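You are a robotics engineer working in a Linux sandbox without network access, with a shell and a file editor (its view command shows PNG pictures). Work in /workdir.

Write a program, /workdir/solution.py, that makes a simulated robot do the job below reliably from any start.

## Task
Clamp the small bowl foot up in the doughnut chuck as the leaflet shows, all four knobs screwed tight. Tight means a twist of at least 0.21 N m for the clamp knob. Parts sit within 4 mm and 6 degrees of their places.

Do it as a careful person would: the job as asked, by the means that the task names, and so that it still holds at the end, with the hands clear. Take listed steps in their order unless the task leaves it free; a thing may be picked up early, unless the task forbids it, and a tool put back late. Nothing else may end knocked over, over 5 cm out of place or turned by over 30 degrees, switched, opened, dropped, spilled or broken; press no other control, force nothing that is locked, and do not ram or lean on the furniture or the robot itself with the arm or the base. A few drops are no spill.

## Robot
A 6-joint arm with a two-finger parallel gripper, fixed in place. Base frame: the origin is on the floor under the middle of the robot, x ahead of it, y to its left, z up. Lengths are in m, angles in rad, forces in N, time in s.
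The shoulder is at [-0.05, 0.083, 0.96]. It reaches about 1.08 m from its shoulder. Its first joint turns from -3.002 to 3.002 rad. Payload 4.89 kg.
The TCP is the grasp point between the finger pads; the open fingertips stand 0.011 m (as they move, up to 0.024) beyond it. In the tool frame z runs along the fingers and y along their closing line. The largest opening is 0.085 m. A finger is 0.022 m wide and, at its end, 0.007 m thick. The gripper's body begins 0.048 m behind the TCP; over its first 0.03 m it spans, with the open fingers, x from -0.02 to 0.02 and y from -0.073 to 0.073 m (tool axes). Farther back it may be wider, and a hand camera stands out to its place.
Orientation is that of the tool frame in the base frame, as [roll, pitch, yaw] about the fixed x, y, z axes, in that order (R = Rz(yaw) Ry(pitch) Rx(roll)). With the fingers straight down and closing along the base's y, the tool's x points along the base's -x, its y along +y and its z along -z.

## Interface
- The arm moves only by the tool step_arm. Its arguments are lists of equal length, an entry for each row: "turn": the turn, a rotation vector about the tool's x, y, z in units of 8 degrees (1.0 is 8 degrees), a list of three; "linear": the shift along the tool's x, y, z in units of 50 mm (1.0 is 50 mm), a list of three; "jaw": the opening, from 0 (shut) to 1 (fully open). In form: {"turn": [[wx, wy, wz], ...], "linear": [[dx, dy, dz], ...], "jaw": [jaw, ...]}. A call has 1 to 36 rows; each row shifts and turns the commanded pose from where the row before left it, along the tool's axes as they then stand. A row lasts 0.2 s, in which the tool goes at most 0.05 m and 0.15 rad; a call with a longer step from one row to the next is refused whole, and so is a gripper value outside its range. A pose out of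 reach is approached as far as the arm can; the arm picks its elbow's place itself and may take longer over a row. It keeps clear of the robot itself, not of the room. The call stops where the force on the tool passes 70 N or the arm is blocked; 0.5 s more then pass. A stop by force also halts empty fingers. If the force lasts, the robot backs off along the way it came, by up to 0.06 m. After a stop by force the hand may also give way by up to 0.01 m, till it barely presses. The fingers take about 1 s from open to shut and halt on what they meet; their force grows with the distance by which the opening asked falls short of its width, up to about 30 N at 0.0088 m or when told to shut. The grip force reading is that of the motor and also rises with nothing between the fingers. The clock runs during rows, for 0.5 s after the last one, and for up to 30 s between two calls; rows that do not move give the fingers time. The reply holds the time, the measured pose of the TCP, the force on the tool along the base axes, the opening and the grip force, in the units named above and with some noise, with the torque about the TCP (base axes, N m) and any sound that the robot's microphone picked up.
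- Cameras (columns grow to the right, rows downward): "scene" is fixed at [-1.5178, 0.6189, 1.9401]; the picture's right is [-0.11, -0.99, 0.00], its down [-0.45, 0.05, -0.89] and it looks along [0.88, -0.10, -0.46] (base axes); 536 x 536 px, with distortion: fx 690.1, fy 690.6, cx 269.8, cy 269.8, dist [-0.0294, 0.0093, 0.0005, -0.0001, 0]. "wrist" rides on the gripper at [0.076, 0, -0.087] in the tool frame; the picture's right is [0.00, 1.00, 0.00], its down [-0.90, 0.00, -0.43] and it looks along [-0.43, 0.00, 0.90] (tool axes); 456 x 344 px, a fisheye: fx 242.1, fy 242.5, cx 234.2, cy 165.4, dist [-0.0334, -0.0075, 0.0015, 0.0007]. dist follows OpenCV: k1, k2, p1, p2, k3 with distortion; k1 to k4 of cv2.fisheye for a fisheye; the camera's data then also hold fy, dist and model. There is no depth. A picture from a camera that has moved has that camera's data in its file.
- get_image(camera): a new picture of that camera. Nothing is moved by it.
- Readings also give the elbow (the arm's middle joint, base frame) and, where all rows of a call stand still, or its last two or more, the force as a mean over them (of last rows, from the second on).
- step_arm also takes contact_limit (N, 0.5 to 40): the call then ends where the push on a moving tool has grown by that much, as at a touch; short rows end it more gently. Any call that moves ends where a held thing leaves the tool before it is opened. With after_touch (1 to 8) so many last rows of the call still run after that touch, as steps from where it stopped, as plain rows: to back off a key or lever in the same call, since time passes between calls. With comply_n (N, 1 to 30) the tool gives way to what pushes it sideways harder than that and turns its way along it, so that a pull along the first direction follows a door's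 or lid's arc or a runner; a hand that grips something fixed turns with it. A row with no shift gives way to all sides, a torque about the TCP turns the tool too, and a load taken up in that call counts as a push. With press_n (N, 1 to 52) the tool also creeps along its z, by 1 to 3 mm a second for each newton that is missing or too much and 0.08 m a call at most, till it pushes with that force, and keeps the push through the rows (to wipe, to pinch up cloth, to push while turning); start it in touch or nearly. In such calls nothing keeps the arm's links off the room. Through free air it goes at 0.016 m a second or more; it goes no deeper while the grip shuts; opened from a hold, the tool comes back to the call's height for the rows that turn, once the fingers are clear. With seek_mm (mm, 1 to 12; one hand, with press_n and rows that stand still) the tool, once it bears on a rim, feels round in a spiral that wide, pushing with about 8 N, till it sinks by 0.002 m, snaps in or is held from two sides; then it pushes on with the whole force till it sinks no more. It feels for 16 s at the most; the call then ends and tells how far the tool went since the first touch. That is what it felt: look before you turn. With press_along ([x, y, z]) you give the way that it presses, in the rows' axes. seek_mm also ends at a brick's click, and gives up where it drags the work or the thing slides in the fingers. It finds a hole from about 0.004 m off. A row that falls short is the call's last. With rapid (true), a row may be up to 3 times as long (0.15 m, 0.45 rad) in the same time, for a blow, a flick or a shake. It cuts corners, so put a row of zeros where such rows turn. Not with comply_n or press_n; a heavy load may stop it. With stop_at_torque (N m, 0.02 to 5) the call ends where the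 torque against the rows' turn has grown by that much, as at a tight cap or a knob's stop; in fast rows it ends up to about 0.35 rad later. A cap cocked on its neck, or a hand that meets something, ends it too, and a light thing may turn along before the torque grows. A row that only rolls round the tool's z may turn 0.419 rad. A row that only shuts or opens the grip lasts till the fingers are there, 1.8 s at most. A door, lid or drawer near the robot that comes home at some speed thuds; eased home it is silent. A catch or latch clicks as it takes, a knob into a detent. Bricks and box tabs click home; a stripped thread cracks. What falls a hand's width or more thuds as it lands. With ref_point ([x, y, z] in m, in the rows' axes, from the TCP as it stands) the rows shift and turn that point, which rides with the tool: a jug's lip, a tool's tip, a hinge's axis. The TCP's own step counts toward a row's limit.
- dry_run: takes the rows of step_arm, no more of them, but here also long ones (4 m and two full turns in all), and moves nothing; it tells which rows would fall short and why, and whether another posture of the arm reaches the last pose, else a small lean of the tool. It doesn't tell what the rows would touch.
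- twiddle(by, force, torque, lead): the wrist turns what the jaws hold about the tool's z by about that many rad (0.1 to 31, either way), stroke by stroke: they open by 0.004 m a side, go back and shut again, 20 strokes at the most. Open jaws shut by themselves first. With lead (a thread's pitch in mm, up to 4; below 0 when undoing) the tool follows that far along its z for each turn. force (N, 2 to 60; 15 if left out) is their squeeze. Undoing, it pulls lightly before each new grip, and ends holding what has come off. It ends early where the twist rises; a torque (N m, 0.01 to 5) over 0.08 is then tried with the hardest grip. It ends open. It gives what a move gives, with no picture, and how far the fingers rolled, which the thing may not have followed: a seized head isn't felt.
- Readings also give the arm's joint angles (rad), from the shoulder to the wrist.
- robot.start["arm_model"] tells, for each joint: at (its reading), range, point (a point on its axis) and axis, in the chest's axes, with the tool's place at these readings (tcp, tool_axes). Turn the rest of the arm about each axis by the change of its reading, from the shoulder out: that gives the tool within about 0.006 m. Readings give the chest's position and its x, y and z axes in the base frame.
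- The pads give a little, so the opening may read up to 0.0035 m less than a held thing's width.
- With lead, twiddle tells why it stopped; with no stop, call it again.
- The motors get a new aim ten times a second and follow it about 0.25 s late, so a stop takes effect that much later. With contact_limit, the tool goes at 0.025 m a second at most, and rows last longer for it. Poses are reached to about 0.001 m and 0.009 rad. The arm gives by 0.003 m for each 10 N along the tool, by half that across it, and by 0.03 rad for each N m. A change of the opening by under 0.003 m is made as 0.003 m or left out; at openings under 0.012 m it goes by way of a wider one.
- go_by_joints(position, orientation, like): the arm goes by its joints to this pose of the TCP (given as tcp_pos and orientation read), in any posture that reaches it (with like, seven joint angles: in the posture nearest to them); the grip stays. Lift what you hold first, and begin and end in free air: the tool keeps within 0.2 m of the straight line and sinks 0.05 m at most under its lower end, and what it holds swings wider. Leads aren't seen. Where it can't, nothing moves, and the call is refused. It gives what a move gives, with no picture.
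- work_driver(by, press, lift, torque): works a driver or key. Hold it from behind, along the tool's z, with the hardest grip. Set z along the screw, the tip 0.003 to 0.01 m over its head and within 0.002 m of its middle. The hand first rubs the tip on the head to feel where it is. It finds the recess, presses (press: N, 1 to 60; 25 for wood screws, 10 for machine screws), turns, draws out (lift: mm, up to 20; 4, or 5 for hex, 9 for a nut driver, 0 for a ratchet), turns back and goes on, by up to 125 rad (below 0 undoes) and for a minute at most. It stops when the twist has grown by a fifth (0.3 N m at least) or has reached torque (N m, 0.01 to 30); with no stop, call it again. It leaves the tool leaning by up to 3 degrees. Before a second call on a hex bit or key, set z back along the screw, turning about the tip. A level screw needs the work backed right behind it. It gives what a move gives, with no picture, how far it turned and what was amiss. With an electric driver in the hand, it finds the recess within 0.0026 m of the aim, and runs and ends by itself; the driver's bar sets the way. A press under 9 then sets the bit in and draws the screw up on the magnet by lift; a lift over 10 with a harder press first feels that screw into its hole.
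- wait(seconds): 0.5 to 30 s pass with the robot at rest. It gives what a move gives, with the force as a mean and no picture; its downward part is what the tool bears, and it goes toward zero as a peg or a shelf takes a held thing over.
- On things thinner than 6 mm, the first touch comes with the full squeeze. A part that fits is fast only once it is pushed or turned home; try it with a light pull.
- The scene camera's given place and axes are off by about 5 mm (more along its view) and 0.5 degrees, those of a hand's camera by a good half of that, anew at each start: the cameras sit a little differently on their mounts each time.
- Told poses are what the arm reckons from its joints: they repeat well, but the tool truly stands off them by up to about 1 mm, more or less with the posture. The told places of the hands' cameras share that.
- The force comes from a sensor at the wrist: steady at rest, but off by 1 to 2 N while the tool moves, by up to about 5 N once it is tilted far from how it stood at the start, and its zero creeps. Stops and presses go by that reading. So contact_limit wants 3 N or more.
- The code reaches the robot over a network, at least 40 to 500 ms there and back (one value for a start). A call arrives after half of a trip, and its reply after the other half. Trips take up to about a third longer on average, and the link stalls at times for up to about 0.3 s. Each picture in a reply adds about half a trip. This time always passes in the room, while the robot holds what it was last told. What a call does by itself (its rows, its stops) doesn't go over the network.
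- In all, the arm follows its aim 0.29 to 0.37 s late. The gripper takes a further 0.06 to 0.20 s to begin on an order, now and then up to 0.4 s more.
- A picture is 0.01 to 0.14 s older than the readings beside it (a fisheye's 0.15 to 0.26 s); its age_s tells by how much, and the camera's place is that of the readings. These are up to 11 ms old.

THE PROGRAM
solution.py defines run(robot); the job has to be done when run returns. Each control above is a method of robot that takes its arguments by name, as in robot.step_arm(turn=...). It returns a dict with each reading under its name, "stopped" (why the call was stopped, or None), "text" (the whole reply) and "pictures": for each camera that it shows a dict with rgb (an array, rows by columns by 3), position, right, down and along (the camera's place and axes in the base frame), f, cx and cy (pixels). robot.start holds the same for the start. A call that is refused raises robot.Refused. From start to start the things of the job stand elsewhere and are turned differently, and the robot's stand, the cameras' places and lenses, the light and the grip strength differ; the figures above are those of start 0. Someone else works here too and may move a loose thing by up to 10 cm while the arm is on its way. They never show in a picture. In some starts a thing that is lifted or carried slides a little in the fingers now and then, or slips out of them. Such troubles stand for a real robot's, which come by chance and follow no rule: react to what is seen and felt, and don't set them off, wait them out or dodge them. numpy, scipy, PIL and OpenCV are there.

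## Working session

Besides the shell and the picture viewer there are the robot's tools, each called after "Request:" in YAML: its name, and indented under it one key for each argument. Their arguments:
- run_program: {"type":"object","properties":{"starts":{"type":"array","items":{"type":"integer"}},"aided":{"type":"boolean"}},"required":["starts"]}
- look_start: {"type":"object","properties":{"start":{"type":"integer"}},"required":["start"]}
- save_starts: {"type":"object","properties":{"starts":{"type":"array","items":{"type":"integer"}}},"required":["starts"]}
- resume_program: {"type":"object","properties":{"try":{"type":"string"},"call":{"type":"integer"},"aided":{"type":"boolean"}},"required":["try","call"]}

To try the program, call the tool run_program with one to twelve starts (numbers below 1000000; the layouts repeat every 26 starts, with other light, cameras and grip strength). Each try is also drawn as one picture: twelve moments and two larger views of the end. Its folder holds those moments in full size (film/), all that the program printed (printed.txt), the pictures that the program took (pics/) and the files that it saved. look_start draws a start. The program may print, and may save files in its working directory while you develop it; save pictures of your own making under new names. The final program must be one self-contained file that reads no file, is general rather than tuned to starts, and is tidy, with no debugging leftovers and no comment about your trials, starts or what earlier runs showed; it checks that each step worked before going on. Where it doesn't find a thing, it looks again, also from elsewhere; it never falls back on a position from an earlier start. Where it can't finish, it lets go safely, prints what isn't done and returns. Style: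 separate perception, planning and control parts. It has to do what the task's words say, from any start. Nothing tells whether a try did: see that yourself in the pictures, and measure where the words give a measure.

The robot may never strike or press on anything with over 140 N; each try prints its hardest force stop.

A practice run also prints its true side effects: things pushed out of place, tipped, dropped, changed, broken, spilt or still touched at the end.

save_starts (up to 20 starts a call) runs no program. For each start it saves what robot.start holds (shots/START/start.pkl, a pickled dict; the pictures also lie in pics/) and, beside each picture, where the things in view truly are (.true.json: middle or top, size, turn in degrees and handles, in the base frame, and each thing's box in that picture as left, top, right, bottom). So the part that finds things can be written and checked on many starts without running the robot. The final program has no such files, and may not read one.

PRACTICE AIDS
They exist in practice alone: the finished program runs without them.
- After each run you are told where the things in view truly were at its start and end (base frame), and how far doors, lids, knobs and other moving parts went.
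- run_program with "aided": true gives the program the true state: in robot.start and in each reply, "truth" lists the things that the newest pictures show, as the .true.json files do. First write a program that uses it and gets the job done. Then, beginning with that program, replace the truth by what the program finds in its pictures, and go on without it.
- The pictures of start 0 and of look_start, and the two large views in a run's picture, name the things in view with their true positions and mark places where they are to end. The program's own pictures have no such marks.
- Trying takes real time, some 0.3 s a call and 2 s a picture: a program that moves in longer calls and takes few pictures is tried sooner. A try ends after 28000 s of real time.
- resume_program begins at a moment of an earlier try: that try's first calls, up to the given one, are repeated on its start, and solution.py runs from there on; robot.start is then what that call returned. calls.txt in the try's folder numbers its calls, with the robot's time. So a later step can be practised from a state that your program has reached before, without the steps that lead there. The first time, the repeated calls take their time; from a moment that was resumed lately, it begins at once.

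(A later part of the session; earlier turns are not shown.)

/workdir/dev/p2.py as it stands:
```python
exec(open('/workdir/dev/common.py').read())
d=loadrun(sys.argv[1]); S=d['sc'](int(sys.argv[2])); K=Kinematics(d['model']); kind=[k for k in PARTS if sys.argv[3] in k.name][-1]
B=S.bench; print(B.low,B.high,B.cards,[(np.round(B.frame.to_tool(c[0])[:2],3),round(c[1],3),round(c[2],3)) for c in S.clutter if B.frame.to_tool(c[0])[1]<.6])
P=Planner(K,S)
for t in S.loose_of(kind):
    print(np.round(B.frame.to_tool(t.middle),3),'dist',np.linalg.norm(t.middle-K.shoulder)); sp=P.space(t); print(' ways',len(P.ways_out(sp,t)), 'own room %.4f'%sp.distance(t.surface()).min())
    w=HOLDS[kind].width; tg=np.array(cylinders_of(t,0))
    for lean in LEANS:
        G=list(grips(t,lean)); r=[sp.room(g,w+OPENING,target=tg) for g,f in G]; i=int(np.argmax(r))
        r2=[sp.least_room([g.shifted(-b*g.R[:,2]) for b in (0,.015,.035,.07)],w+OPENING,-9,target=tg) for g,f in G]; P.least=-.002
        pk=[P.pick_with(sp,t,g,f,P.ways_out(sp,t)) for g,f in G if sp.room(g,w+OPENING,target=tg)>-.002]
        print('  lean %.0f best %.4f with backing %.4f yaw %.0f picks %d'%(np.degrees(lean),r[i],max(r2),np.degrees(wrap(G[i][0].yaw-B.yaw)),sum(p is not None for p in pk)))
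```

```bash
cd /workdir; export OMP_NUM_THREADS=1 OPENBLAS_NUM_THREADS=1; for r in 132 134 137 149 152; do echo == $r; grep -E "INJ|TRACES h|seek|LOWER False|PRESS|TAKE stop.*tilt [1-9]|Stopped" runs/029_start$r/log.txt | cut -c1-170 | awk '{ if ($0 ~ /seek/) print $1,"seek"; else print }' | head -18; done; python3 dev/p2.py 029_start137 -1 sleeve;  python3 dev/p2.py 029_start149 -1 sleeve
```

```text
== 132
 66  177.0 TRACES hits 355 share 0.99 tilt 0.0 yaw 0.1 fit-true [0.3 0.7 0. ] tilt 0 yaw 161.0 [-0.12  -0.112  0.03 ] fill 0.97
101  283.9 TRACES hits 407 share 1.00 tilt 0.0 yaw 0.1 fit-true [-0.6  0.5  0. ] tilt 0 yaw 23.0 [-0.092  0.51   0.004] fill 0.98
121  337.9 PRESS True -0.5
146  409.3 INJECTED stop sleeve [-0.103 -0.193  0.214]
160  448.7 INJECTED stop sleeve [-0.067 -0.213  0.214]
174  489.5 INJECTED stop sleeve [ 0.055 -0.072  0.227]
188  526.7 INJECTED stop sleeve [-0.116 -0.211  0.214]
199  565.1 TRACES hits 80 share 0.53 tilt 90.0 yaw -127.0 fit-true [1.4 2.1 0.4] tilt 90 yaw -126.0 [-0.119 -0.172  0.009] fill 0.42
229  659.0 TAKE stop sleeve [-0.119 -0.172  0.009] tilt 90 lean 35 yaw -83 seats True cost 0.0199
259  756.4 TRACES hits 176 share 0.95 tilt 0.0 yaw 0.6 fit-true [-0.6  0.   0. ] tilt 0 yaw -134.0 [-0.029  0.192  0.006] fill 0.29
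270  787.4 INJECTED clamp ring [-0.017  0.117  0.177]
273  795.6 TRACES hits 184 share 1.00 tilt 0.0 yaw 0.9 fit-true [-0.5  0.2  0. ] tilt 0 yaw -134.0 [-0.028  0.195  0.006] fill 0.27
291  839.5 PRINT Stopped: END OF TEST. Not done: clamp knob.
== 134
 98  226.8 PRESS True -0.8
123  292.7 INJECTED stop sleeve [-0.056  0.055  0.215]
241  658.3 TRACES hits 15 share 0.39 tilt 90.0 yaw 68.5 fit-true [ 35.9  60.9 -21.6] tilt 0 yaw -24.0 [ 0.229 -0.211  0.009] fill 0.33
270  758.9 TRACES hits 17 share 0.45 tilt 92.5 yaw 22.8 fit-true [17.9 67.5 -7.3] tilt 0 yaw -24.0 [ 0.221 -0.194  0.024] fill 0.27
323  930.6 TRACES hits 12 share 0.39 tilt 76.7 yaw 144.7 fit-true [ -2.2 349.8 -56.3] tilt 0 yaw 55.0 [0.189 0.305 0.031] fill 0.27
365 1082.7 TRACES hits 13 share 0.72 tilt 90.0 yaw 120.1 fit-true [205.   39.9 -77.6] tilt 0 yaw 24.0 [ 0.229 -0.173  0.009] fill 0.14
390 1168.1 TRACES hits 14 share 0.37 tilt 90.0 yaw 59.3 fit-true [243.6 -64.  -77.6] tilt 0 yaw 24.0 [ 0.183 -0.274  0.009] fill 0.29
390 1168.1 TRACES hits 14 share 0.37 tilt 90.0 yaw 61.2 fit-true [216.1  16.8 -77.6] tilt 0 yaw 24.0 [ 0.22  -0.198  0.009] fill 0.28
412 1248.7 PRINT Stopped: a stop sleeve is nowhere to be seen. Not done: stop sleeve, clamp ring, clamp knob.
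== 137
 59  147.7 TRACES hits 400 share 0.94 tilt 0.0 yaw -3.6 fit-true [-0.9 -0.3  0. ] tilt 0 yaw 133.0 [0.119 0.411 0.004] fill 1.00
114  276.2 PRESS True -0.8
125  302.6 INJECTED stop sleeve [-0.037 -0.116  0.214]
139  331.0 INJECTED stop sleeve [-0.082 -0.127  0.227]
150  367.9 TRACES hits 53 share 0.35 tilt 90.0 yaw -104.3 fit-true [-1.1 -0.7  0.4] tilt 90 yaw -113.0 [-0.101 -0.14   0.009] fill 0.41
162  401.8 INJECTED stop sleeve [-0.065  0.041  0.227]
172  433.1 TRACES hits 82 share 0.54 tilt 90.0 yaw -112.8 fit-true [0.4 1.8 0.4] tilt 90 yaw -113.0 [-0.115 -0.146  0.009] fill 0.40
198  511.1 INJECTED stop sleeve [-0.057 -0.056  0.214]
209  545.1 TRACES hits 76 share 0.50 tilt 90.0 yaw -148.1 fit-true [0.7 1.3 0.4] tilt 90 yaw 32.0 [ 0.038 -0.153  0.009] fill 0.40
209  545.1 PRINT Stopped: the hand has no room to take the stop sleeve. Not done: stop sleeve, clamp ring, clamp knob.
== 149
 39  121.0 TRACES hits 17 share 0.45 tilt 90.0 yaw 45.0 fit-true [ 75.4  73.2 -21.6] tilt 0 yaw 76.0 [ 0.248 -0.274  0.009] fill 0.26
 50  152.3 TRACES hits 20 share 0.53 tilt 90.0 yaw 60.3 fit-true [ 72.5  65.  -21.6] tilt 0 yaw 76.0 [ 0.24  -0.277  0.009] fill 0.26
138  374.5 PRESS True -0.5
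149  396.4 INJECTED stop sleeve [ 0.099 -0.112  0.214]
163  423.4 INJECTED stop sleeve [ 0.091 -0.08   0.214]
173  458.0 TRACES hits 89 share 0.59 tilt 90.0 yaw 27.8 fit-true [2.2 1.4 0.4] tilt 90 yaw 28.0 [ 0.085 -0.166  0.009] fill 0.45
184  483.3 INJECTED stop sleeve [ 0.059 -0.148  0.176]
198  512.9 INJECTED stop sleeve [-0.055 -0.056  0.214]
215  568.0 TRACES hits 106 share 0.70 tilt 90.0 yaw 13.4 fit-true [1.4 0.5 0.4] tilt 90 yaw 14.0 [-0.019 -0.14   0.009] fill 0.50
258  701.8 PRINT Stopped: the hand has no room to take the stop sleeve. Not done: stop sleeve, clamp ring, clamp knob.
== 152
 95  229.0 PRESS True -0.3
106  254.6 INJECTED stop sleeve [ 0.091 -0.152  0.227]
120  287.7 INJECTED stop sleeve [-0.056  0.056  0.214]
130  317.7 TRACES hits 89 share 0.59 tilt 90.0 yaw 134.9 fit-true [ 1.6 -0.6  0.4] tilt 90 yaw -45.0 [ 0.002 -0.201  0.009] fill 0.38
173  445.7 TAKE stop sleeve [ 0.002 -0.201  0.009] tilt 90 lean 35 yaw -0 seats True cost 0.0105
183  467.4 INJECTED stop sleeve [ 0.004 -0.201  0.228]
193  494.5 TRACES hits 106 share 0.70 tilt 90.0 yaw 120.3 fit-true [ 0.9 -1.1  0.4] tilt 90 yaw 121.0 [-0.126 -0.188  0.009] fill 0.38
193  494.5 TAKE stop sleeve [-0.126 -0.188  0.009] tilt 90 lean 35 yaw -15 seats True cost 0.0111
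223  579.0 INJECTED clamp ring [0.026 0.169 0.177]
226  585.0 TRACES hits 176 share 0.97 tilt 0.0 yaw -0.7 fit-true [0.4 1.1 0. ] tilt 0 yaw -46.0 [0.042 0.238 0.006] fill 0.33
242  621.3 PRINT Stopped: END OF TEST. Not done: clamp knob.
[-0.195 -0.39 ] [0.27 0.98] [(np.float64(0.135), np.float64(-0.10999999999999996), np.float64(0.31499999999999995)), (np.float64(0.14500000000000013), np.float64(0.65), np.float64(0.9349999999999999))] [(array([-0.175, -0.207]), 0.012, 0.038), (array([-0.061, -0.374]), 0.012, 0.039)]
[-0.101 -0.14   0.009] dist 0.6088901098863897
 ways 25 own room -0.0090
  lean 0 best -0.0092 with backing -0.0092 yaw 121 picks 0
  lean 12 best -0.0098 with backing -0.0098 yaw 121 picks 0
  lean 24 best -0.0101 with backing -0.0101 yaw -59 picks 0
  lean 35 best -0.0094 with backing -0.0094 yaw -59 picks 0
  lean 45 best -0.0088 with backing -0.0088 yaw -59 picks 0
  lean 54 best -0.0050 with backing -0.0066 yaw 121 picks 0
  lean 64 best -0.0175 with backing -0.0175 yaw 121 picks 0
[-0.115 -0.146  0.009] dist 0.5989970340797087
 ways 25 own room -0.0091
  lean 0 best -0.0092 with backing -0.0092 yaw 112 picks 0
  lean 12 best -0.0098 with backing -0.0098 yaw 112 picks 0
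  lean 24 best -0.0100 with backing -0.0100 yaw -68 picks 0
  lean 35 best -0.0093 with backing -0.0093 yaw -68 picks 0
  lean 45 best -0.0087 with backing -0.0087 yaw -68 picks 0
  lean 54 best -0.0050 with backing -0.0065 yaw 112 picks 0
  lean 64 best -0.0116 with backing -0.0116 yaw 112 picks 0
[-0.2  -0.39] [0.27  0.985] [(np.float64(0.13999999999999999), np.float64(-0.16), np.float64(0.26000000000000006)), (np.float64(0.14499999999999974), np.float64(0.6449999999999999), np.float64(0.94))] [(array([-0.173, -0.181]), 0.018, 0.072)]
[ 0.085 -0.166  0.009] dist 0.8922619761130011
 ways 23 own room 0.0343
  lean 0 best 0.0220 with backing 0.0220 yaw 73 picks 4
  lean 12 best 0.0277 with backing 0.0260 yaw 73 picks 4
  lean 24 best -0.0005 with backing -0.0005 yaw -107 picks 2
  lean 35 best -0.0057 with backing -0.0057 yaw -107 picks 0
  lean 45 best -0.0107 with backing -0.0107 yaw -107 picks 0
  lean 54 best -0.0050 with backing -0.0157 yaw -107 picks 0
  lean 64 best -0.0294 with backing -1.0000 yaw -107 picks 0
[-0.019 -0.14   0.009] dist 0.7886376861311168
 ways 25 own room 0.0248
  lean 0 best 0.0194 with backing 0.0194 yaw 58 picks 4
  lean 12 best 0.0303 with backing 0.0303 yaw 58 picks 3
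  lean 24 best 0.0257 with backing 0.0257 yaw 58 picks 2
  lean 35 best 0.0157 with backing -0.0095 yaw 58 picks 0
  lean 45 best -0.0075 with backing -0.0110 yaw -122 picks 0
  lean 54 best -0.0050 with backing -0.0170 yaw -122 picks 0
  lean 64 best -0.0171 with backing -0.0175 yaw 58 picks 0
```

```bash
cd /workdir && wc -l src/*.py && cat src/00_head.py src/05_dims.py src/30_kin.py src/32_space.py
```

```text
   116 src/00_head.py
   111 src/05_dims.py
   183 src/10_camera.py
   118 src/12_bench.py
   110 src/14_edges.py
    56 src/16_fit.py
   169 src/17_parts.py
   104 src/18_fallen.py
   108 src/20_scene.py
    74 src/30_kin.py
   129 src/32_space.py
   302 src/34_plan.py
   116 src/40_arm.py
   365 src/50_job.py
  2061 total
"""Clamp the small bowl, foot up, in the doughnut chuck.

The leaflet's order: centring block, rim pad, bowl, cork collar, four stop
sleeves, clamp ring, four clamp knobs.

The file has four parts: perception (pictures to places), planning (places to
poses and paths), control (poses to calls of the robot) and the job itself.
Lengths are in metres, angles in radians, forces in newtons.
"""
from contextlib import suppress
from dataclasses import dataclass, replace
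from functools import cached_property, lru_cache
from itertools import product

import cv2
import numpy as np
from scipy import ndimage
from scipy.optimize import least_squares
from scipy.spatial.transform import Rotation

UP = np.array([0.0, 0.0, 1.0])
BENCH_Z = 0.74


class Trouble(Exception):
    """A step did not work; the message says what was seen or felt."""


class Slipped(Trouble):
    """The part that was held is no longer in the fingers."""


class Hopeless(Trouble):
    """Trying again would not help."""


def unit(vector):
    return vector / np.maximum(np.linalg.norm(vector, axis=-1, keepdims=True), 1e-12)


def wrap(angle, period=2 * np.pi):
    return (angle + period / 2) % period - period / 2


def heading(angle):
    """Level unit vector (or vectors) at this angle from the base's x."""
    return np.stack([np.cos(angle), np.sin(angle), np.zeros_like(angle)], -1)


def bearing(vector):
    return np.arctan2(vector[1], vector[0])


def at_height(point, z):
    return np.array([point[0], point[1], z])


def apart(a, b):
    """Level distance between two points."""
    return float(np.hypot(a[0] - b[0], a[1] - b[1]))


def angle_between(a, b):
    return float(np.arctan2(np.linalg.norm(np.cross(a, b)), a @ b))


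def turn(rotation_vector):
    return Rotation.from_rotvec(rotation_vector).as_matrix()


def turn_vector(matrix):
    return Rotation.from_matrix(matrix).as_rotvec()


@dataclass
class Pose:
    """Place and axes of the tool in the base frame."""
    p: np.ndarray
    R: np.ndarray

    @staticmethod
    def hand(p, yaw, lean=0.0):
        """Fingers down, camera facing `yaw`; `lean` swings the fingertips that way."""
        down = np.diag([-1.0, 1.0, -1.0])
        return Pose(np.array(p, float), turn(UP * yaw) @ down @ turn([0, -lean, 0]))

    @property
    def yaw(self):
        return bearing(self.R[:, 1]) - np.pi / 2

    def shifted(self, shift):
        return Pose(self.p + shift, self.R)

    def nudged(self, twist):
        """Shifted by twist[:3] and turned about its own origin by twist[3:], both in base axes."""
        return Pose(self.p + twist[:3], turn(twist[3:]) @ self.R)

    def near(self, other, distance, angle):
        return np.linalg.norm(self.p - other.p) < distance and np.trace(self.R.T @ other.R) > 1 + 2 * np.cos(angle)

    def __matmul__(self, other):
        return Pose(self.to_base(other.p), self.R @ other.R)

    def inverse(self):
        return Pose(-self.p @ self.R, self.R.T)

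    def to_base(self, points):
        return self.p + np.asarray(points) @ self.R.T

    def to_tool(self, points):
        return (np.asarray(points) - self.p) @ self.R


def standing(place, yaw=0.0):
    """Frame of a thing that stands level."""
    return Pose(np.array(place, float), turn(UP * yaw))


# ------------------------------------------------------------------- the parts

# Tints of the materials (see `tint`), as differences from the bench's green.
WOOD = np.array([0.232, -0.225, 0.3])
PALE_WOOD = np.array([0.195, -0.188, 0.2])
RUBBER = np.array([-0.24, 0.37, -0.17])
CORK = np.array([0.36, -0.34, 0.19])
CHERRY = np.array([0.49, -0.31, -0.15])
RED = np.array([1.0, 0.06, -0.5])
PAPER = np.array([0.10, 0.055, 0.35])
STEEL = np.array([0.1, 0.06, 0.3])

# The chuck's frame lies in the middle of its disc's top, with a stud on its x axis.
CHUCK_Z, CHUCK_RADIUS, CHUCK_THICKNESS = BENCH_Z + 0.056, 0.096, 0.018
STUDS = 0.079 * heading(np.arange(4) * np.pi / 2)
STUD_RADIUS, STUD_HEIGHT, PIN_HEIGHT = 0.004, 0.084, 0.015


@dataclass(frozen=True, eq=False)
class Kind:
    """A turned part; its frame lies in the middle of its underside."""
    name: str
    material: np.ndarray
    profile: tuple
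    bore: float = 0.0

    @property
    def radius(self):
        return max(radius for radius, _ in self.profile)

    @property
    def height(self):
        return self.profile[-1][1]


BLOCK = Kind("centring block", PALE_WOOD,
             ((0.048, 0), (0.048, 0.014), (0.036, 0.028), (0.016, 0.028), (0.016, 0.040)))
PAD = Kind("rim pad", RUBBER, ((0.068, 0), (0.068, 0.008)), bore=0.049)
BOWL = Kind("bowl", CHERRY, ((0.0554, 0), (0.0554, 0.012), (0.053, 0.024), (0.0487, 0.035), (0.0415, 0.046),
                             (0.022, 0.046), (0.022, 0.060)))
COLLAR = Kind("cork collar", CORK, ((0.044, 0), (0.044, 0.008)), bore=0.023)
SLEEVE = Kind("stop sleeve", STEEL, ((0.0094, 0), (0.0094, 0.062)), bore=0.0045)
RING = Kind("clamp ring", WOOD, ((0.092, 0), (0.092, 0.012)), bore=0.034)
KNOB = Kind("clamp knob", RED, ((0.011, 0), (0.011, 0.006), (0.0153, 0.007), (0.0153, 0.018)), bore=0.0036)
RING_HOLE, KNOB_MOUTH = 0.005, 0.0044
THREAD, LEAD = 0.008, 0.00125   # how far a knob is screwed down, and by how much in one turn
DISC = Kind("chuck", WOOD, ((CHUCK_RADIUS, 0), (CHUCK_RADIUS, CHUCK_THICKNESS)))
STUD = Kind("stud", STEEL, ((STUD_RADIUS, 0), (STUD_RADIUS, STUD_HEIGHT)))

# The leaflet's order, and for each part the places of its underside in the chuck's frame.
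SEATS = {BLOCK: [0 * UP], PAD: [0 * UP], BOWL: [0.008 * UP], COLLAR: [0.054 * UP], SLEEVE: list(STUDS),
         RING: [0.062 * UP], KNOB: list(STUDS + 0.074 * UP)}
PARTS = tuple(SEATS)
FLAT, SYMMETRIC = (PAD, COLLAR, RING), (PAD, COLLAR, RING, SLEEVE)


@dataclass(eq=False)
class Thing:
    kind: Kind
    frame: Pose

    @property
    def middle(self):
        return self.frame.to_base(UP * self.kind.height / 2)

    @property
    def tilt(self):
        return angle_between(self.frame.R[:, 2], UP)

    @property
    def on_its_side(self):
        return self.kind in (SLEEVE, KNOB) and abs(np.cos(self.tilt)) < 0.7

    @property
    def stands_on_bench(self):
        return self.tilt < 0.001 and abs(self.frame.p[2] - BENCH_Z) < 0.0005

    def flipped(self):
        """The same body, taken to stand on its other end."""
        return Thing(self.kind, self.frame @ Pose(UP * self.kind.height, np.diag([1.0, -1.0, -1.0])))

    def resting(self):
        """Its stable poses on the bench at about this place."""
        kind, place, yaw = self.kind, at_height(self.middle, BENCH_Z), bearing(self.frame.R[:, 2])
        upright = Thing(kind, standing(place))
        spins = {KNOB: np.arange(8) * np.pi / 4, SLEEVE: (0, 0.3, -0.3)}.get(kind, ())
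        lying = [along(kind, place + UP * kind.radius, heading(yaw + spin)) for spin in spins]
        return [upright] + [upright.flipped()] * (kind not in SYMMETRIC) + lying

    def surface(self, faces=True):
        """Points about 10 mm apart on the part's flank, and on the faces of a flat one."""
        profile = np.array(self.kind.profile)
        if faces and self.kind in FLAT:
            profile = np.array([(self.kind.bore, 0), *profile, (self.kind.bore, self.kind.height)])
        steps = np.r_[0, np.cumsum(np.linalg.norm(np.diff(profile, axis=0), axis=1))]
        marks = np.union1d(steps, np.arange(0, steps[-1], 0.012))
        rings = zip(np.interp(marks, steps, profile[:, 0]), np.interp(marks, steps, profile[:, 1]))
        return self.frame.to_base(np.concatenate([circle(radius, height, max(8, int(radius * 700)))[0]
                                                  for radius, height in rings]))


def frames_along(axes):
    """Rotation matrices whose z lies along these directions."""
    side = unit(np.cross(axes, [0.31, 0.95, 0.02]))
    return np.stack([side, np.cross(axes, side), axes], -1)


def along(kind, middle, axis):
    return Thing(kind, Pose(middle - axis * kind.height / 2, frames_along(axis)))


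# -------------------------------------------------------------------- planning

class Kinematics:
    """The arm's elbow-up posture for a tool pose, from the arm model that the robot gives."""

    def __init__(self, start):
        model = start["arm_model"]
        points = np.array(model["point"]) + start["chest position"]
        forward, left = heading(np.array([0, np.pi / 2]) + model["at"][0])
        plane = points @ np.array([forward, UP]).T
        self.shoulder = at_height(points[0], points[1, 2])
        self.upper_arm = np.linalg.norm(plane[3] - plane[1])
        self.forearm = np.linalg.norm(plane[4] - plane[3])
        self.forearm_side, self.wrist_side = (points[[4, 5]] - points[0]) @ left
        hand_axis, wrist_axis = np.array(model["axis"][6]), np.array(model["axis"][5])
        self.wrist_link = abs((points[6] - points[5]) @ wrist_axis)
        self.hand_link = (np.array(model["tcp"]) + start["chest position"] - points[5]) @ hand_axis
        self.elbow_range = (model["range"][3][0] + 0.25, model["range"][3][1] - 0.1)
        self.roll_limit = model["range"][6][1] - 0.06

    def swing(self, pose):
        """Angle of the first joint."""
        out = pose.p - self.hand_link * pose.R[:, 2] - self.shoulder
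        return bearing(out) - np.arcsin(min(self.wrist_side / np.hypot(out[0], out[1]), 1.0))

    def balls(self, pose):
        """Centres and radii of balls that cover forearm and wrist; None if out of reach."""
        hand_axis, swing = pose.R[:, 2], self.swing(pose)
        left = heading(swing + np.pi / 2)
        wrist_axis = np.cross(hand_axis, left)
        if np.linalg.norm(wrist_axis) < 0.35:
            return None
        wrist_axis = unit(wrist_axis)
        roll = np.arctan2(pose.R[:, 1] @ wrist_axis, pose.R[:, 1] @ np.cross(wrist_axis, hand_axis))
        outer = pose.p - self.hand_link * hand_axis
        middle = outer - self.wrist_link * wrist_axis
        inner = middle - (self.wrist_side - self.forearm_side) * left
        root = self.shoulder + self.forearm_side * left
        span = np.linalg.norm(inner - root)
        bend = (span ** 2 - self.upper_arm ** 2 - self.forearm ** 2) / (2 * self.upper_arm * self.forearm)
        if not np.cos(self.elbow_range[1]) < bend < np.cos(self.elbow_range[0]) or abs(roll) > self.roll_limit:
            return None
        along = (span ** 2 + self.upper_arm ** 2 - self.forearm ** 2) / (2 * span)
        line = unit(inner - root)
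        elbow = root + along * line + np.sqrt(self.upper_arm ** 2 - along ** 2) * np.cross(line, left)
        centres = [elbow, (elbow + inner) / 2, (elbow + 3 * inner) / 4, inner - 0.02 * left, middle, outer,
                   outer + 0.06 * hand_axis]
        return np.array(centres), np.array([0.08, 0.05, 0.05, 0.055, 0.06, 0.06, 0.048])

    def within_reach(self, pose):
        """The pose, drawn toward the shoulder as far as is needed to reach it with ease."""
        inward = unit(at_height(self.shoulder - pose.p, 0.0))
        for pull in np.arange(0, 0.3, 0.01):
            if self.balls(pose.shifted((pull - 0.02) * inward)):
                return pose.shifted(pull * inward)
        raise Trouble("the arm can't reach where it has to look from")

    def between(self, start, end, step=0.028):
        """Poses from start (left out) straight to end, eased in and out; the hand rolls the way its joint can."""
        swing = self.swing(start)
        first = swing + wrap(start.yaw - swing)
        swing += wrap(self.swing(end) - swing)
        spin = swing + wrap(end.yaw - swing) - first
        tilt = turn_vector((turn(UP * spin) @ start.R).T @ end.R)
        count = int(np.ceil(max(np.linalg.norm(end.p - start.p) / step, (abs(spin) + np.linalg.norm(tilt)) / 0.09, 1)))
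        return [Pose(start.p + part * (end.p - start.p), turn(UP * spin * part) @ start.R @ turn(tilt * part))
                for part in (1 - np.cos(np.arange(1, count + 1) / count * np.pi)) / 2]

    def through(self, corners, step=0.028):
        """Poses from the first of these corners (left out) through the others."""
        return [pose for start, end in zip(corners, corners[1:]) if not end.near(start, 0.0002, 0.001)
                for pose in self.between(start, end, step)]


@lru_cache
def hand_points(gap):
    """Points on the hand in the tool frame, the margin to keep round each, and which lie behind the pads."""
    points = [circle(0.039, -back, 20)[0] for back in (0.1, 0.117, 0.134, 0.15)]
    plug = np.array([(-0.053, -0.018, -0.115), (-0.02, 0.018, -0.083)])
    for low, high in [*hand_boxes(gap), plug]:
        spacing = 0.008 if high[2] > -0.01 else 0.016
        marks = [np.linspace(a, b, int(np.ceil((b - a) / spacing - 0.01)) + 1) for a, b in zip(low, high)]
        box = np.array(list(product(*marks)))
        points.append(box[np.any((box == low) | (box == high), axis=1)])
    points = np.concatenate(points)
    behind = points[:, 2] < finger_reach(gap) - 0.037
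    camera = np.array([[0.08, 0, -0.097], [0.055, 0, -0.122]])
    return np.concatenate([points, camera]), np.r_[behind * 0.002, 0.02, 0.022], np.r_[behind, True, True]


def cylinders_of(thing, margin):
    """Rows of (middle, axis, radius, half height, bore) that cover a part."""
    rows, kind = [], thing.kind
    for (below, low), (above, high) in zip(kind.profile, kind.profile[1:]):
        cuts = np.linspace(0, 1, int(abs(above - below) / 0.005) + 2) if high > low else []
        for first, last in zip(cuts, cuts[1:]):
            radius = max(below + first * (above - below), below + last * (above - below))
            middle = thing.frame.to_base(UP * (low + (first + last) / 2 * (high - low)))
            bore = kind.bore - margin if kind.bore > 0.01 else -1.0
            rows.append([*middle, *thing.frame.R[:, 2], radius + margin, (last - first) * (high - low) / 2 + margin, bore])
    return rows


def post(foot, radius, height):
    return [*(foot + UP * height / 2), *UP, radius, height / 2, -1.0]


def cylinder_distance(points, cylinders):
    middles, axes, (radius, half, bore) = cylinders[:, :3], cylinders[:, 3:6], cylinders[:, 6:].T
    along = points @ axes.T - np.sum(middles * axes, 1)
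    square = np.sum(points ** 2, 1)[:, None] - 2 * points @ middles.T + np.sum(middles ** 2, 1)
    out = np.sqrt(np.maximum(square - along ** 2, 0))
    out, along = np.maximum(out - radius, bore - out), np.abs(along) - half
    return np.min(np.hypot(np.maximum(out, 0), np.maximum(along, 0)) + np.minimum(np.maximum(out, along), 0), axis=1)


class Space:
    """What the arm has to keep clear of."""

    CARD_HEIGHT, CARD_LEAN = 0.31, np.radians(22)

    def __init__(self, kinematics, bench, chuck, seated=(), loose=(), clutter=()):
        self.kinematics, self.bench = kinematics, bench
        rows = [post(chuck.p - UP * (CHUCK_THICKNESS + 0.001), CHUCK_RADIUS + 0.001, CHUCK_THICKNESS + 0.001),
                post(at_height(chuck.p, BENCH_Z), 0.045, CHUCK_Z - BENCH_Z), post(chuck.p, 0.005, PIN_HEIGHT)]
        rows += [post(foot, STUD_RADIUS + 0.001, STUD_HEIGHT) for foot in chuck.to_base(STUDS)]
        rows += [row for thing in seated for row in cylinders_of(thing, 0.0005)]
        rows += [row for thing in loose for row in cylinders_of(thing, 0.002)]
        self.cylinders = np.array(rows + [post(*piece) for piece in clutter])

    def distance(self, points):
        """From each point to the nearest obstacle, the bench top aside."""
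        x, y, z = self.bench.frame.to_tool(points).T
        (_, right), (back, left) = self.bench.low, self.bench.high
        distances = [cylinder_distance(points, self.cylinders), back - x, y - right, left + 0.1 - y]
        for foot, right, left in self.bench.cards:
            face = (foot - x) * np.cos(self.CARD_LEAN) + z * np.sin(self.CARD_LEAN)
            beyond = np.stack([face, np.maximum(right - y, y - left), z - self.CARD_HEIGHT])
            distances.append(np.linalg.norm(np.maximum(beyond, 0), axis=0) + np.minimum(beyond.max(0), 0) - 0.003)
        return np.min(distances, 0)

    def room(self, pose, gap, load=None, target=None):
        """Least clearance of arm, hand and load (points in the tool frame); -1 where the pose is out of reach.

        `target` (cylinders) is a part that only the finger pads may come near.
        """
        balls = self.kinematics.balls(pose)
        if balls is None:
            return -1.0
        points, margins, behind = hand_points(round(gap, 3))
        points = pose.to_base(points)
        room = np.inf if target is None else np.min(cylinder_distance(points[behind], target) - margins[behind]) + 0.006
        points, margins = np.concatenate([points, balls[0]]), np.r_[margins, balls[1]]
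        above = np.min(points[:, 2] - margins) - BENCH_Z
        if above < 0.0005:
            return above - 0.003
        if load is not None:
            room = min(room, self.distance(pose.to_base(load)).min())
        return min(room, np.min(self.distance(points) - margins))

    def least_room(self, poses, gap, enough, **options):
        """Least room over some poses; it stops counting once that is under `enough`."""
        room = np.inf
        for pose in poses:
            room = min(room, self.room(pose, gap, **options))
            if room < enough:
                break
        return room

    def route(self, start, end, gap, load=None):
        """Corners of a clear way from one pose to another, level above the loose parts."""
        if end.near(start, 0.012, 0.1):
            return [start, end]
        hanging = np.concatenate([hand_points(round(gap, 3))[0], np.zeros((0, 3)) if load is None else load])
        lowest = BENCH_Z + 0.085 - min(np.min(hanging @ pose.R[2]) for pose in (start, end))
        level = max(start.p[2], end.p[2], lowest)
        ends = [(pose, self.room(pose, gap, load)) for pose in (start, end)]

        def over(pose, rise, pull=(0, 0)):
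            """Above a pose, drawn by these parts of the way toward the front of the chuck (across, along)."""
            place = self.bench.frame.to_tool(pose.p)
            place[:2] += np.multiply(pull, [-0.08, 0.05] - place[:2])
            return Pose(at_height(self.bench.frame.to_base(place), level + rise), pose.R)

        def clear(pose, margin):
            needed = min([margin] + [room - 0.002 + 4 * margin * np.linalg.norm(pose.p - near.p) for near, room in ends])
            return self.room(pose, gap, load) > needed

        def way_by(rise, first, last, steep):
            """Straight up by the part `steep` of the rise, across, and down likewise; with what speaks against it."""
            up, down = (pose.shifted(UP * steep * (level + rise - pose.p[2])) for pose in (start, end))
            way = [start, up, over(start, rise, first), over(end, rise, last), down, end]
            return np.linalg.norm(np.diff([pose.p for pose in way], axis=0), axis=1).sum() - 0.4 * steep, way

        rises, pulls = (0, 0.013, 0.04, 0.09, 0.16), ((0, 0), (0.3, 0.3), (0.6, 0), (0.6, 0.6), (1, 1))
        ways = sorted((way_by(*choice) for choice in product(rises, pulls, pulls, (1, 0.6, 0.3, 0))),
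                      key=lambda way: way[0])
        for margin, (_, way) in product((0.02, 0.006, 0.001), ways):
            if all(clear(pose, margin) for pose in self.kinematics.through(way, 0.02)):
                return way
        raise Trouble("no clear way for the arm")
```

```bash
cd /workdir && cat src/34_plan.py
```

```text
@dataclass(frozen=True)
class Hold:
    """How a part is held and seated; heights are measured from its underside."""
    width: float        # gap between the fingers on it
    tips: float         # height that the fingertips go down to
    offset: float = 0.0     # from its axis to the middle of the wall that is gripped
    lean: float = 0.0       # most that the hand may lean while seating it
    drop: float = 0.0       # left for it to fall, where the inner finger meets the part below
    ease: float = 0.0       # by which the hand rises before it lets go
    spare: float = 0.012    # by which the fingers open to let go
    along: float = 0.0      # where the fingertips go on its axis when it lies on its side


HOLDS = {BLOCK: Hold(0.032, 0.030, lean=0.45),
         PAD: Hold(0.019, 0.003, offset=0.0575, drop=0.019, ease=0.004, spare=0.007),
         BOWL: Hold(0.044, 0.048, lean=0.45),
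         COLLAR: Hold(0.023, 0.003, offset=0.0325, drop=0.011, ease=0.0005, spare=0.007),
         SLEEVE: Hold(0.019, 0.028, lean=1.0, along=0.036),
         RING: Hold(0.060, 0.003, offset=0.0625, spare=0.0045),
         KNOB: Hold(0.0315, 0.004, along=0.0105)}
SPINS = np.arange(24) * np.pi / 12
LEANS = np.radians([0, 12, 24, 35, 45, 54, 64])
ROOMY, OPENING = 0.010, 0.012


def slack(kind):
    """How far a part can slide down in the fingers and still be held."""
    return kind.height - HOLDS[kind].tips


def in_fingers(thing, tool, gap):
    """A held part in the tool frame. Along their closing line the fingers fix its place better than a picture can."""
    load = Thing(thing.kind, tool.inverse() @ thing.frame)
    across = np.sign(load.middle[1]) * (thing.kind.radius - gap / 2) * (thing.kind in FLAT)
    return Thing(thing.kind, load.frame.shifted([0, across - load.middle[1], 0]))


def grips(thing, lean):
    """Tool poses that close on a part, leaning by so much; each with the frame that the part is then held by."""
    kind, hold = thing.kind, HOLDS[thing.kind]
    reach, sink = finger_reach(hold.width), 0.011 * np.sin(lean)

    def tips_at(point, yaw, swing, aside=0.0):
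        hand = Pose.hand(point, yaw, swing)
        return hand.shifted(-hand.R @ [aside, 0, reach])

    if thing.on_its_side:
        for frame in [thing.frame] + [thing.flipped().frame] * (kind is SLEEVE):
            point = frame.to_base(UP * hold.along) + UP * max(-0.003, 0.002 + sink - kind.radius)
            for way in (1, -1):
                yield tips_at(point, bearing(-way * frame.R[:, 2]), way * lean), frame
        return
    upright = thing.tilt < np.pi / 2
    base = thing.frame if upright else thing.flipped().frame
    tips = hold.tips if upright or kind is not KNOB else 0.002
    for yaw, way, side in product(SPINS, (1, -1) if lean else (1,), (1, -1) if hold.offset else (0,)):
        if kind is SLEEVE:
            contacts = product((-0.004 * way,) if lean else (0, 0.004, -0.004), (tips, tips + 0.012))
        else:
            aside, lowest = 0.006 * min(lean / 0.6, 1), max(tips - sink, 0.0012) if hold.offset else tips
            contacts = [(way * aside, lowest + sink - aside * np.sin(lean))]
        for aside, height in contacts:
            point = side * hold.offset * heading(yaw + np.pi / 2) + UP * height
            yield base @ tips_at(point, yaw, way * lean, aside), base if kind in SYMMETRIC else thing.frame


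def steps_along(way, count):
    """So many shifts on each leg of a way that starts at zero."""
    return [start + part * (end - start) for start, end in zip([0 * UP, *way], way) if np.any(end != start)
            for part in np.arange(1, count + 1) / count]


@dataclass
class Pick:
    """A way to take a part: from `hover` to `grip`, then through the `exits`; `goals` are frames it may go to."""
    thing: Thing
    frame: Pose
    hover: Pose
    grip: Pose
    exits: list
    cost: float
    lean: float = 0.0
    goals: tuple = ()
    seats_it: bool = False

    @property
    def gap(self):
        return HOLDS[self.thing.kind].width + OPENING


class Planner:
    """Chooses grips, places to put things, and places to look from.

    `least` is the room that the hand must have beyond the margins of the obstacles;
    grips near the `failed` ones are shunned.
    """

    def __init__(self, kinematics, scene):
        self.kinematics, self.scene = kinematics, scene
        self.failed, self.least = [], 0.001

    def space(self, without=None):
        scene = self.scene
        return Space(self.kinematics, scene.bench, scene.chuck, scene.seated,
                     [thing for thing in scene.loose if thing is not without], scene.clutter)

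    def space_at_step(self, kind, without):
        """The space as it will be when the parts before this kind are seated."""
        scene, earlier = self.scene, PARTS[:PARTS.index(kind)]
        seated = [Thing(other, standing(seat)) for other in earlier for seat in scene.free_seats(other)]
        loose = [thing for thing in scene.loose if thing.kind not in earlier and thing is not without]
        return Space(self.kinematics, scene.bench, scene.chuck, scene.seated + seated, loose, scene.clutter)

    def seat_frames(self, kind):
        seats, yaw = self.scene.free_seats(kind), bearing(self.scene.chuck.R[:, 0])
        return [standing(seat, yaw + spin) for seat in seats for spin in (SPINS[::6] if kind is RING else SPINS)]

    @staticmethod
    def entry(kind, goal):
        """How far above a goal a part is brought before it is lowered by feel."""
        on_chuck = goal.p[2] > CHUCK_Z - 0.005
        return slack(kind) + 0.009 + (CHUCK_Z + STUD_HEIGHT - goal.p[2] if on_chuck else 0.01)

    def best_goal(self, space, kind, held, goals, first_will_do=False):
        """Of the frames that a held part may go to, the one with room and with the hand least turned."""
        hold, in_hand = HOLDS[kind], held.inverse()
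        awkwardness = [0.002 * abs(wrap((goal @ in_hand).yaw - self.scene.bench.yaw)) for goal in goals]
        best, best_score = None, -np.inf
        for index in np.argsort(awkwardness):
            if ROOMY - awkwardness[index] <= best_score:
                break
            goal, tool = goals[index], goals[index] @ in_hand
            if tool.R[2, 2] > -0.5:
                continue
            low = hold.drop + 0.012 if hold.offset and goal.p[2] > CHUCK_Z - 0.005 else 0.0
            poses = [tool.shifted(UP * rise) for rise in np.linspace(low, self.entry(kind, goal), 5)]
            room = space.least_room(poses, hold.width + hold.spare, self.least)
            if room >= self.least and min(room, ROOMY) - awkwardness[index] > best_score:
                best, best_score = goal, min(room, ROOMY) - awkwardness[index]
                if first_will_do:
                    break
        return best

    def ways_out(self, space, thing):
        """Shifts (a little up, aside, up) by which a part comes out freely, the shortest first."""
        points, away = thing.surface(), bearing(thing.middle - self.scene.chuck.p)
        needed = min(space.distance(points).min() - 0.001, 0.004)
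        directions = heading(np.array([away, bearing(self.kinematics.shoulder - thing.middle), away + 0.7, away - 0.7]))

        def is_free(way):
            return all(space.distance(points + shift).min() > needed for shift in steps_along(way, 6))

        ways = []
        for slide in [0 * UP] + [length * direction for length in (0.02, 0.04, 0.07) for direction in directions]:
            lifts = (0.02, 0.012, 0.005, 0.0005) if slide.any() else (0.02,)
            free = list(filter(is_free, (np.cumsum([lift * UP, slide, (0.07 - lift) * UP], axis=0) for lift in lifts)))
            ways += free[:1] + free[1:][-1:]
        return ways

    @staticmethod
    def lean_cost(lean):
        return 0.015 * lean + 0.02 * lean ** 2

    def pick_with(self, space, thing, grip, frame, ways):
        """The pick that uses this grip, without goals as yet; None where the hand has no room."""
        width, target = HOLDS[thing.kind].width, np.array(cylinders_of(thing, 0.0))
        backing = [grip.shifted(-back * grip.R[:, 2]) for back in (0, 0.015, 0.035, 0.07)]
        room = space.least_room(backing, width + OPENING, self.least, target=target)
        for way in ways if room >= self.least else ():
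            if space.least_room(map(grip.shifted, steps_along(way, 2)), width, self.least) >= self.least:
                hidden = 1 - np.mean(in_sight(thing.surface(), backing[-1].to_base(CAMERA), self.scene.screens()))
                cost = (0.002 * abs(wrap(grip.yaw - self.scene.bench.yaw)) - min(room, ROOMY) + 0.01 * hidden
                        + self.lean_cost(angle_between(grip.R[:, 2], -UP)) + 0.2 * (grip.p[2] - thing.middle[2])
                        + 0.008 * sum(grip.near(failed, 0.03, 0.4) for failed in self.failed))
                return Pick(thing, frame, backing[-1], grip, [grip.shifted(shift) for shift in way], cost)
        return None

    def plan(self, space, thing, leans, goals, seats_it):
        """The best pick of a part after which it can be put at one of the goals."""
        ways, best = self.ways_out(space, thing), None
        for lean in leans if ways else ():
            picks = [self.pick_with(space, thing, grip, frame, ways) for grip, frame in grips(thing, lean)]
            for pick in sorted(filter(None, picks), key=lambda pick: pick.cost)[:6]:
                if best and pick.cost >= best.cost:
                    break
                if self.best_goal(space, thing.kind, pick.grip.inverse() @ pick.frame, goals, first_will_do=True):
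                    best = replace(pick, lean=lean, goals=goals, seats_it=seats_it)
            if best and best.cost < self.lean_cost(lean + 0.2) - 0.2 * ROOMY:
                break
        return best

    def plan_seating(self, thing, space=None):
        """A pick after which the part can go straight onto the chuck."""
        kind = thing.kind
        if thing.tilt > np.pi / 4 and kind not in SYMMETRIC:
            return None
        leans = LEANS[3:] if thing.on_its_side else LEANS[LEANS <= HOLDS[kind].lean]
        return self.plan(space or self.space(thing), thing, leans, self.seat_frames(kind), True)

    def plan_shift(self, thing):
        """A pick that brings a part to a free spot, upright or at least a quarter turn nearer to that."""
        kind, space = thing.kind, self.space(thing)
        tipped = thing.on_its_side or (kind is KNOB and thing.tilt > np.pi / 4)
        for spot in self.free_spots(space, kind, thing.middle, thing):
            frame = standing(spot)
            if tipped and not thing.on_its_side:
                frame = Pose(spot + UP * (kind.radius - 0.001), turn([0, np.pi / 2, 0]))
            goals = [Pose(frame.p, turn(UP * spin) @ frame.R) for spin in SPINS]
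            pick = self.plan(space, thing, LEANS[3:] if tipped else LEANS, goals, False)
            if pick:
                return pick
        return None

    def plan_room(self, thing):
        """A pick that takes a close neighbour away from a part."""
        def gap(other):
            return apart(other.middle, thing.middle) - other.kind.radius - thing.kind.radius

        neighbours = sorted((other for other in self.scene.loose if other is not thing and gap(other) < 0.05), key=gap)
        return next(filter(None, map(self.plan_shift, neighbours)), None)

    def next_pick(self, kind):
        """The best way to get on with the parts of this kind."""
        plans = (self.plan_seating, self.plan_shift)
        for self.least, plan in (*product((0.001, -0.002), plans), (0.001, self.plan_room), *product((-0.005,), plans)):
            picks = [pick for pick in map(plan, self.scene.loose_of(kind)) if pick]
            if picks:
                return min(picks, key=lambda pick: pick.cost)
        raise Hopeless(f"the hand has no room to take the {kind.name}")

    def early_shift(self):
        """A pick that moves a small part away from the chuck, if it could not be taken there in its turn."""
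        for self.least, thing in product((0.001, -0.002), self.scene.loose_of(KNOB) + self.scene.loose_of(SLEEVE)):
            if apart(thing.middle, self.scene.chuck.p) < 0.2:
                pick = not self.plan_seating(thing, self.space_at_step(thing.kind, thing)) and self.plan_shift(thing)
                if pick:
                    return pick
        return None

    def adjusted(self, pick):
        """The same pick for the part's newest place; None if it has gone or the hand has no room any more."""
        thing, space = pick.thing, self.space(pick.thing)
        near = [(grip, frame) for grip, frame in grips(thing, pick.lean) if grip.near(pick.grip, 0.015, 0.15)]
        if thing not in self.scene.loose or not near:
            return None
        grip, frame = min(near, key=lambda choice: np.linalg.norm(choice[0].p - pick.grip.p))
        self.least -= 0.001
        fresh = self.pick_with(space, thing, grip, frame, self.ways_out(space, thing))
        return fresh and replace(fresh, lean=pick.lean, goals=pick.goals, seats_it=pick.seats_it)

    def free_spots(self, space, kind, near, without=None, count=3):
        """A few places on the bench where a part stands free and can be taken for seating."""
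        grid = Grid(self.scene.chuck.p, 0.3, 0.7, 0.015, self.scene.bench.yaw)
        points = grid.points(BENCH_Z).reshape(-1, 3)
        later = self.space_at_step(kind, without)
        around = np.min([where.distance(points + UP * z) for where in (space, later) for z in (0.005, 0.045)], 0)
        around, edge = around - kind.radius, self.scene.bench.room_at(points) - kind.radius
        score = (np.minimum(around, 0.05) + 0.5 * np.minimum(edge, 0.08) - 0.08 * np.linalg.norm(points - near, axis=1)
                 - np.maximum(np.linalg.norm(points - self.kinematics.shoulder, axis=1) - 0.85, 0))
        score[(around < 0.008) | (edge < 0.015)] = -np.inf
        for _ in range(15):
            spot = points[score.argmax()]
            if score.max() == -np.inf or count == 0:
                return
            score[np.linalg.norm(points - spot, axis=1) < 0.05] = -np.inf
            if self.plan(later, Thing(kind, standing(spot)), LEANS[:1], self.seat_frames(kind), True):
                count -= 1
                yield spot

    def viewpoints(self, kind, point, distance):
        """Free poses from which the camera looks straight at a point, high enough to pass over a lost part."""
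        space, poses = self.space(), []
        for swerve, lean in product((0, 0.75, -0.75, 1.5, -1.5, 2.2, -2.2), (-0.25, 0.05, 0.3, 0.65)):
            hand = Pose.hand(point, self.scene.bench.yaw + swerve, lean)
            pose = hand.shifted(-hand.R @ (CAMERA + distance * CAMERA_AXIS))
            if (pose.p[2] > BENCH_Z + 0.08 + 1.5 * kind.radius and space.room(pose, OPEN) > 0.02
                    and in_sight(point[None], pose.to_base(CAMERA), self.scene.screens())[0]):
                poses.append(pose)
        return poses

    def best_view(self, kind, camera, points, weights):
        """A pose that shows the weightiest point that can be seen at all, and as much as may be of the others."""
        def gain(pose):
            return weights @ camera.shows(points, pose) * (1 - 0.04 * abs(wrap(pose.yaw - self.scene.bench.yaw)))

        for focus in np.argsort(-weights)[:200]:
            poses = self.viewpoints(kind, points[focus], 0.3)
            if poses:
                return max(poses, key=gain)
            weights[focus] = 0
        raise Trouble("no place to look from")

    def views_round(self, lead):
        """Three poses that show a lead from sides as different as may be, and from above if they can."""
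        poses, eyes = self.viewpoints(lead.kind, lead.point, 0.2 + 1.2 * lead.kind.radius), [lead.view.place]
        for _ in range(min(3, len(poses))):
            places = np.array([pose.to_base(CAMERA) for pose in poses])
            best = np.argmax(np.linalg.norm(places[:, None] - eyes, axis=-1).min(1) + 1.5 * places[:, 2])
            eyes.append(places[best])
            yield poses.pop(best)
```

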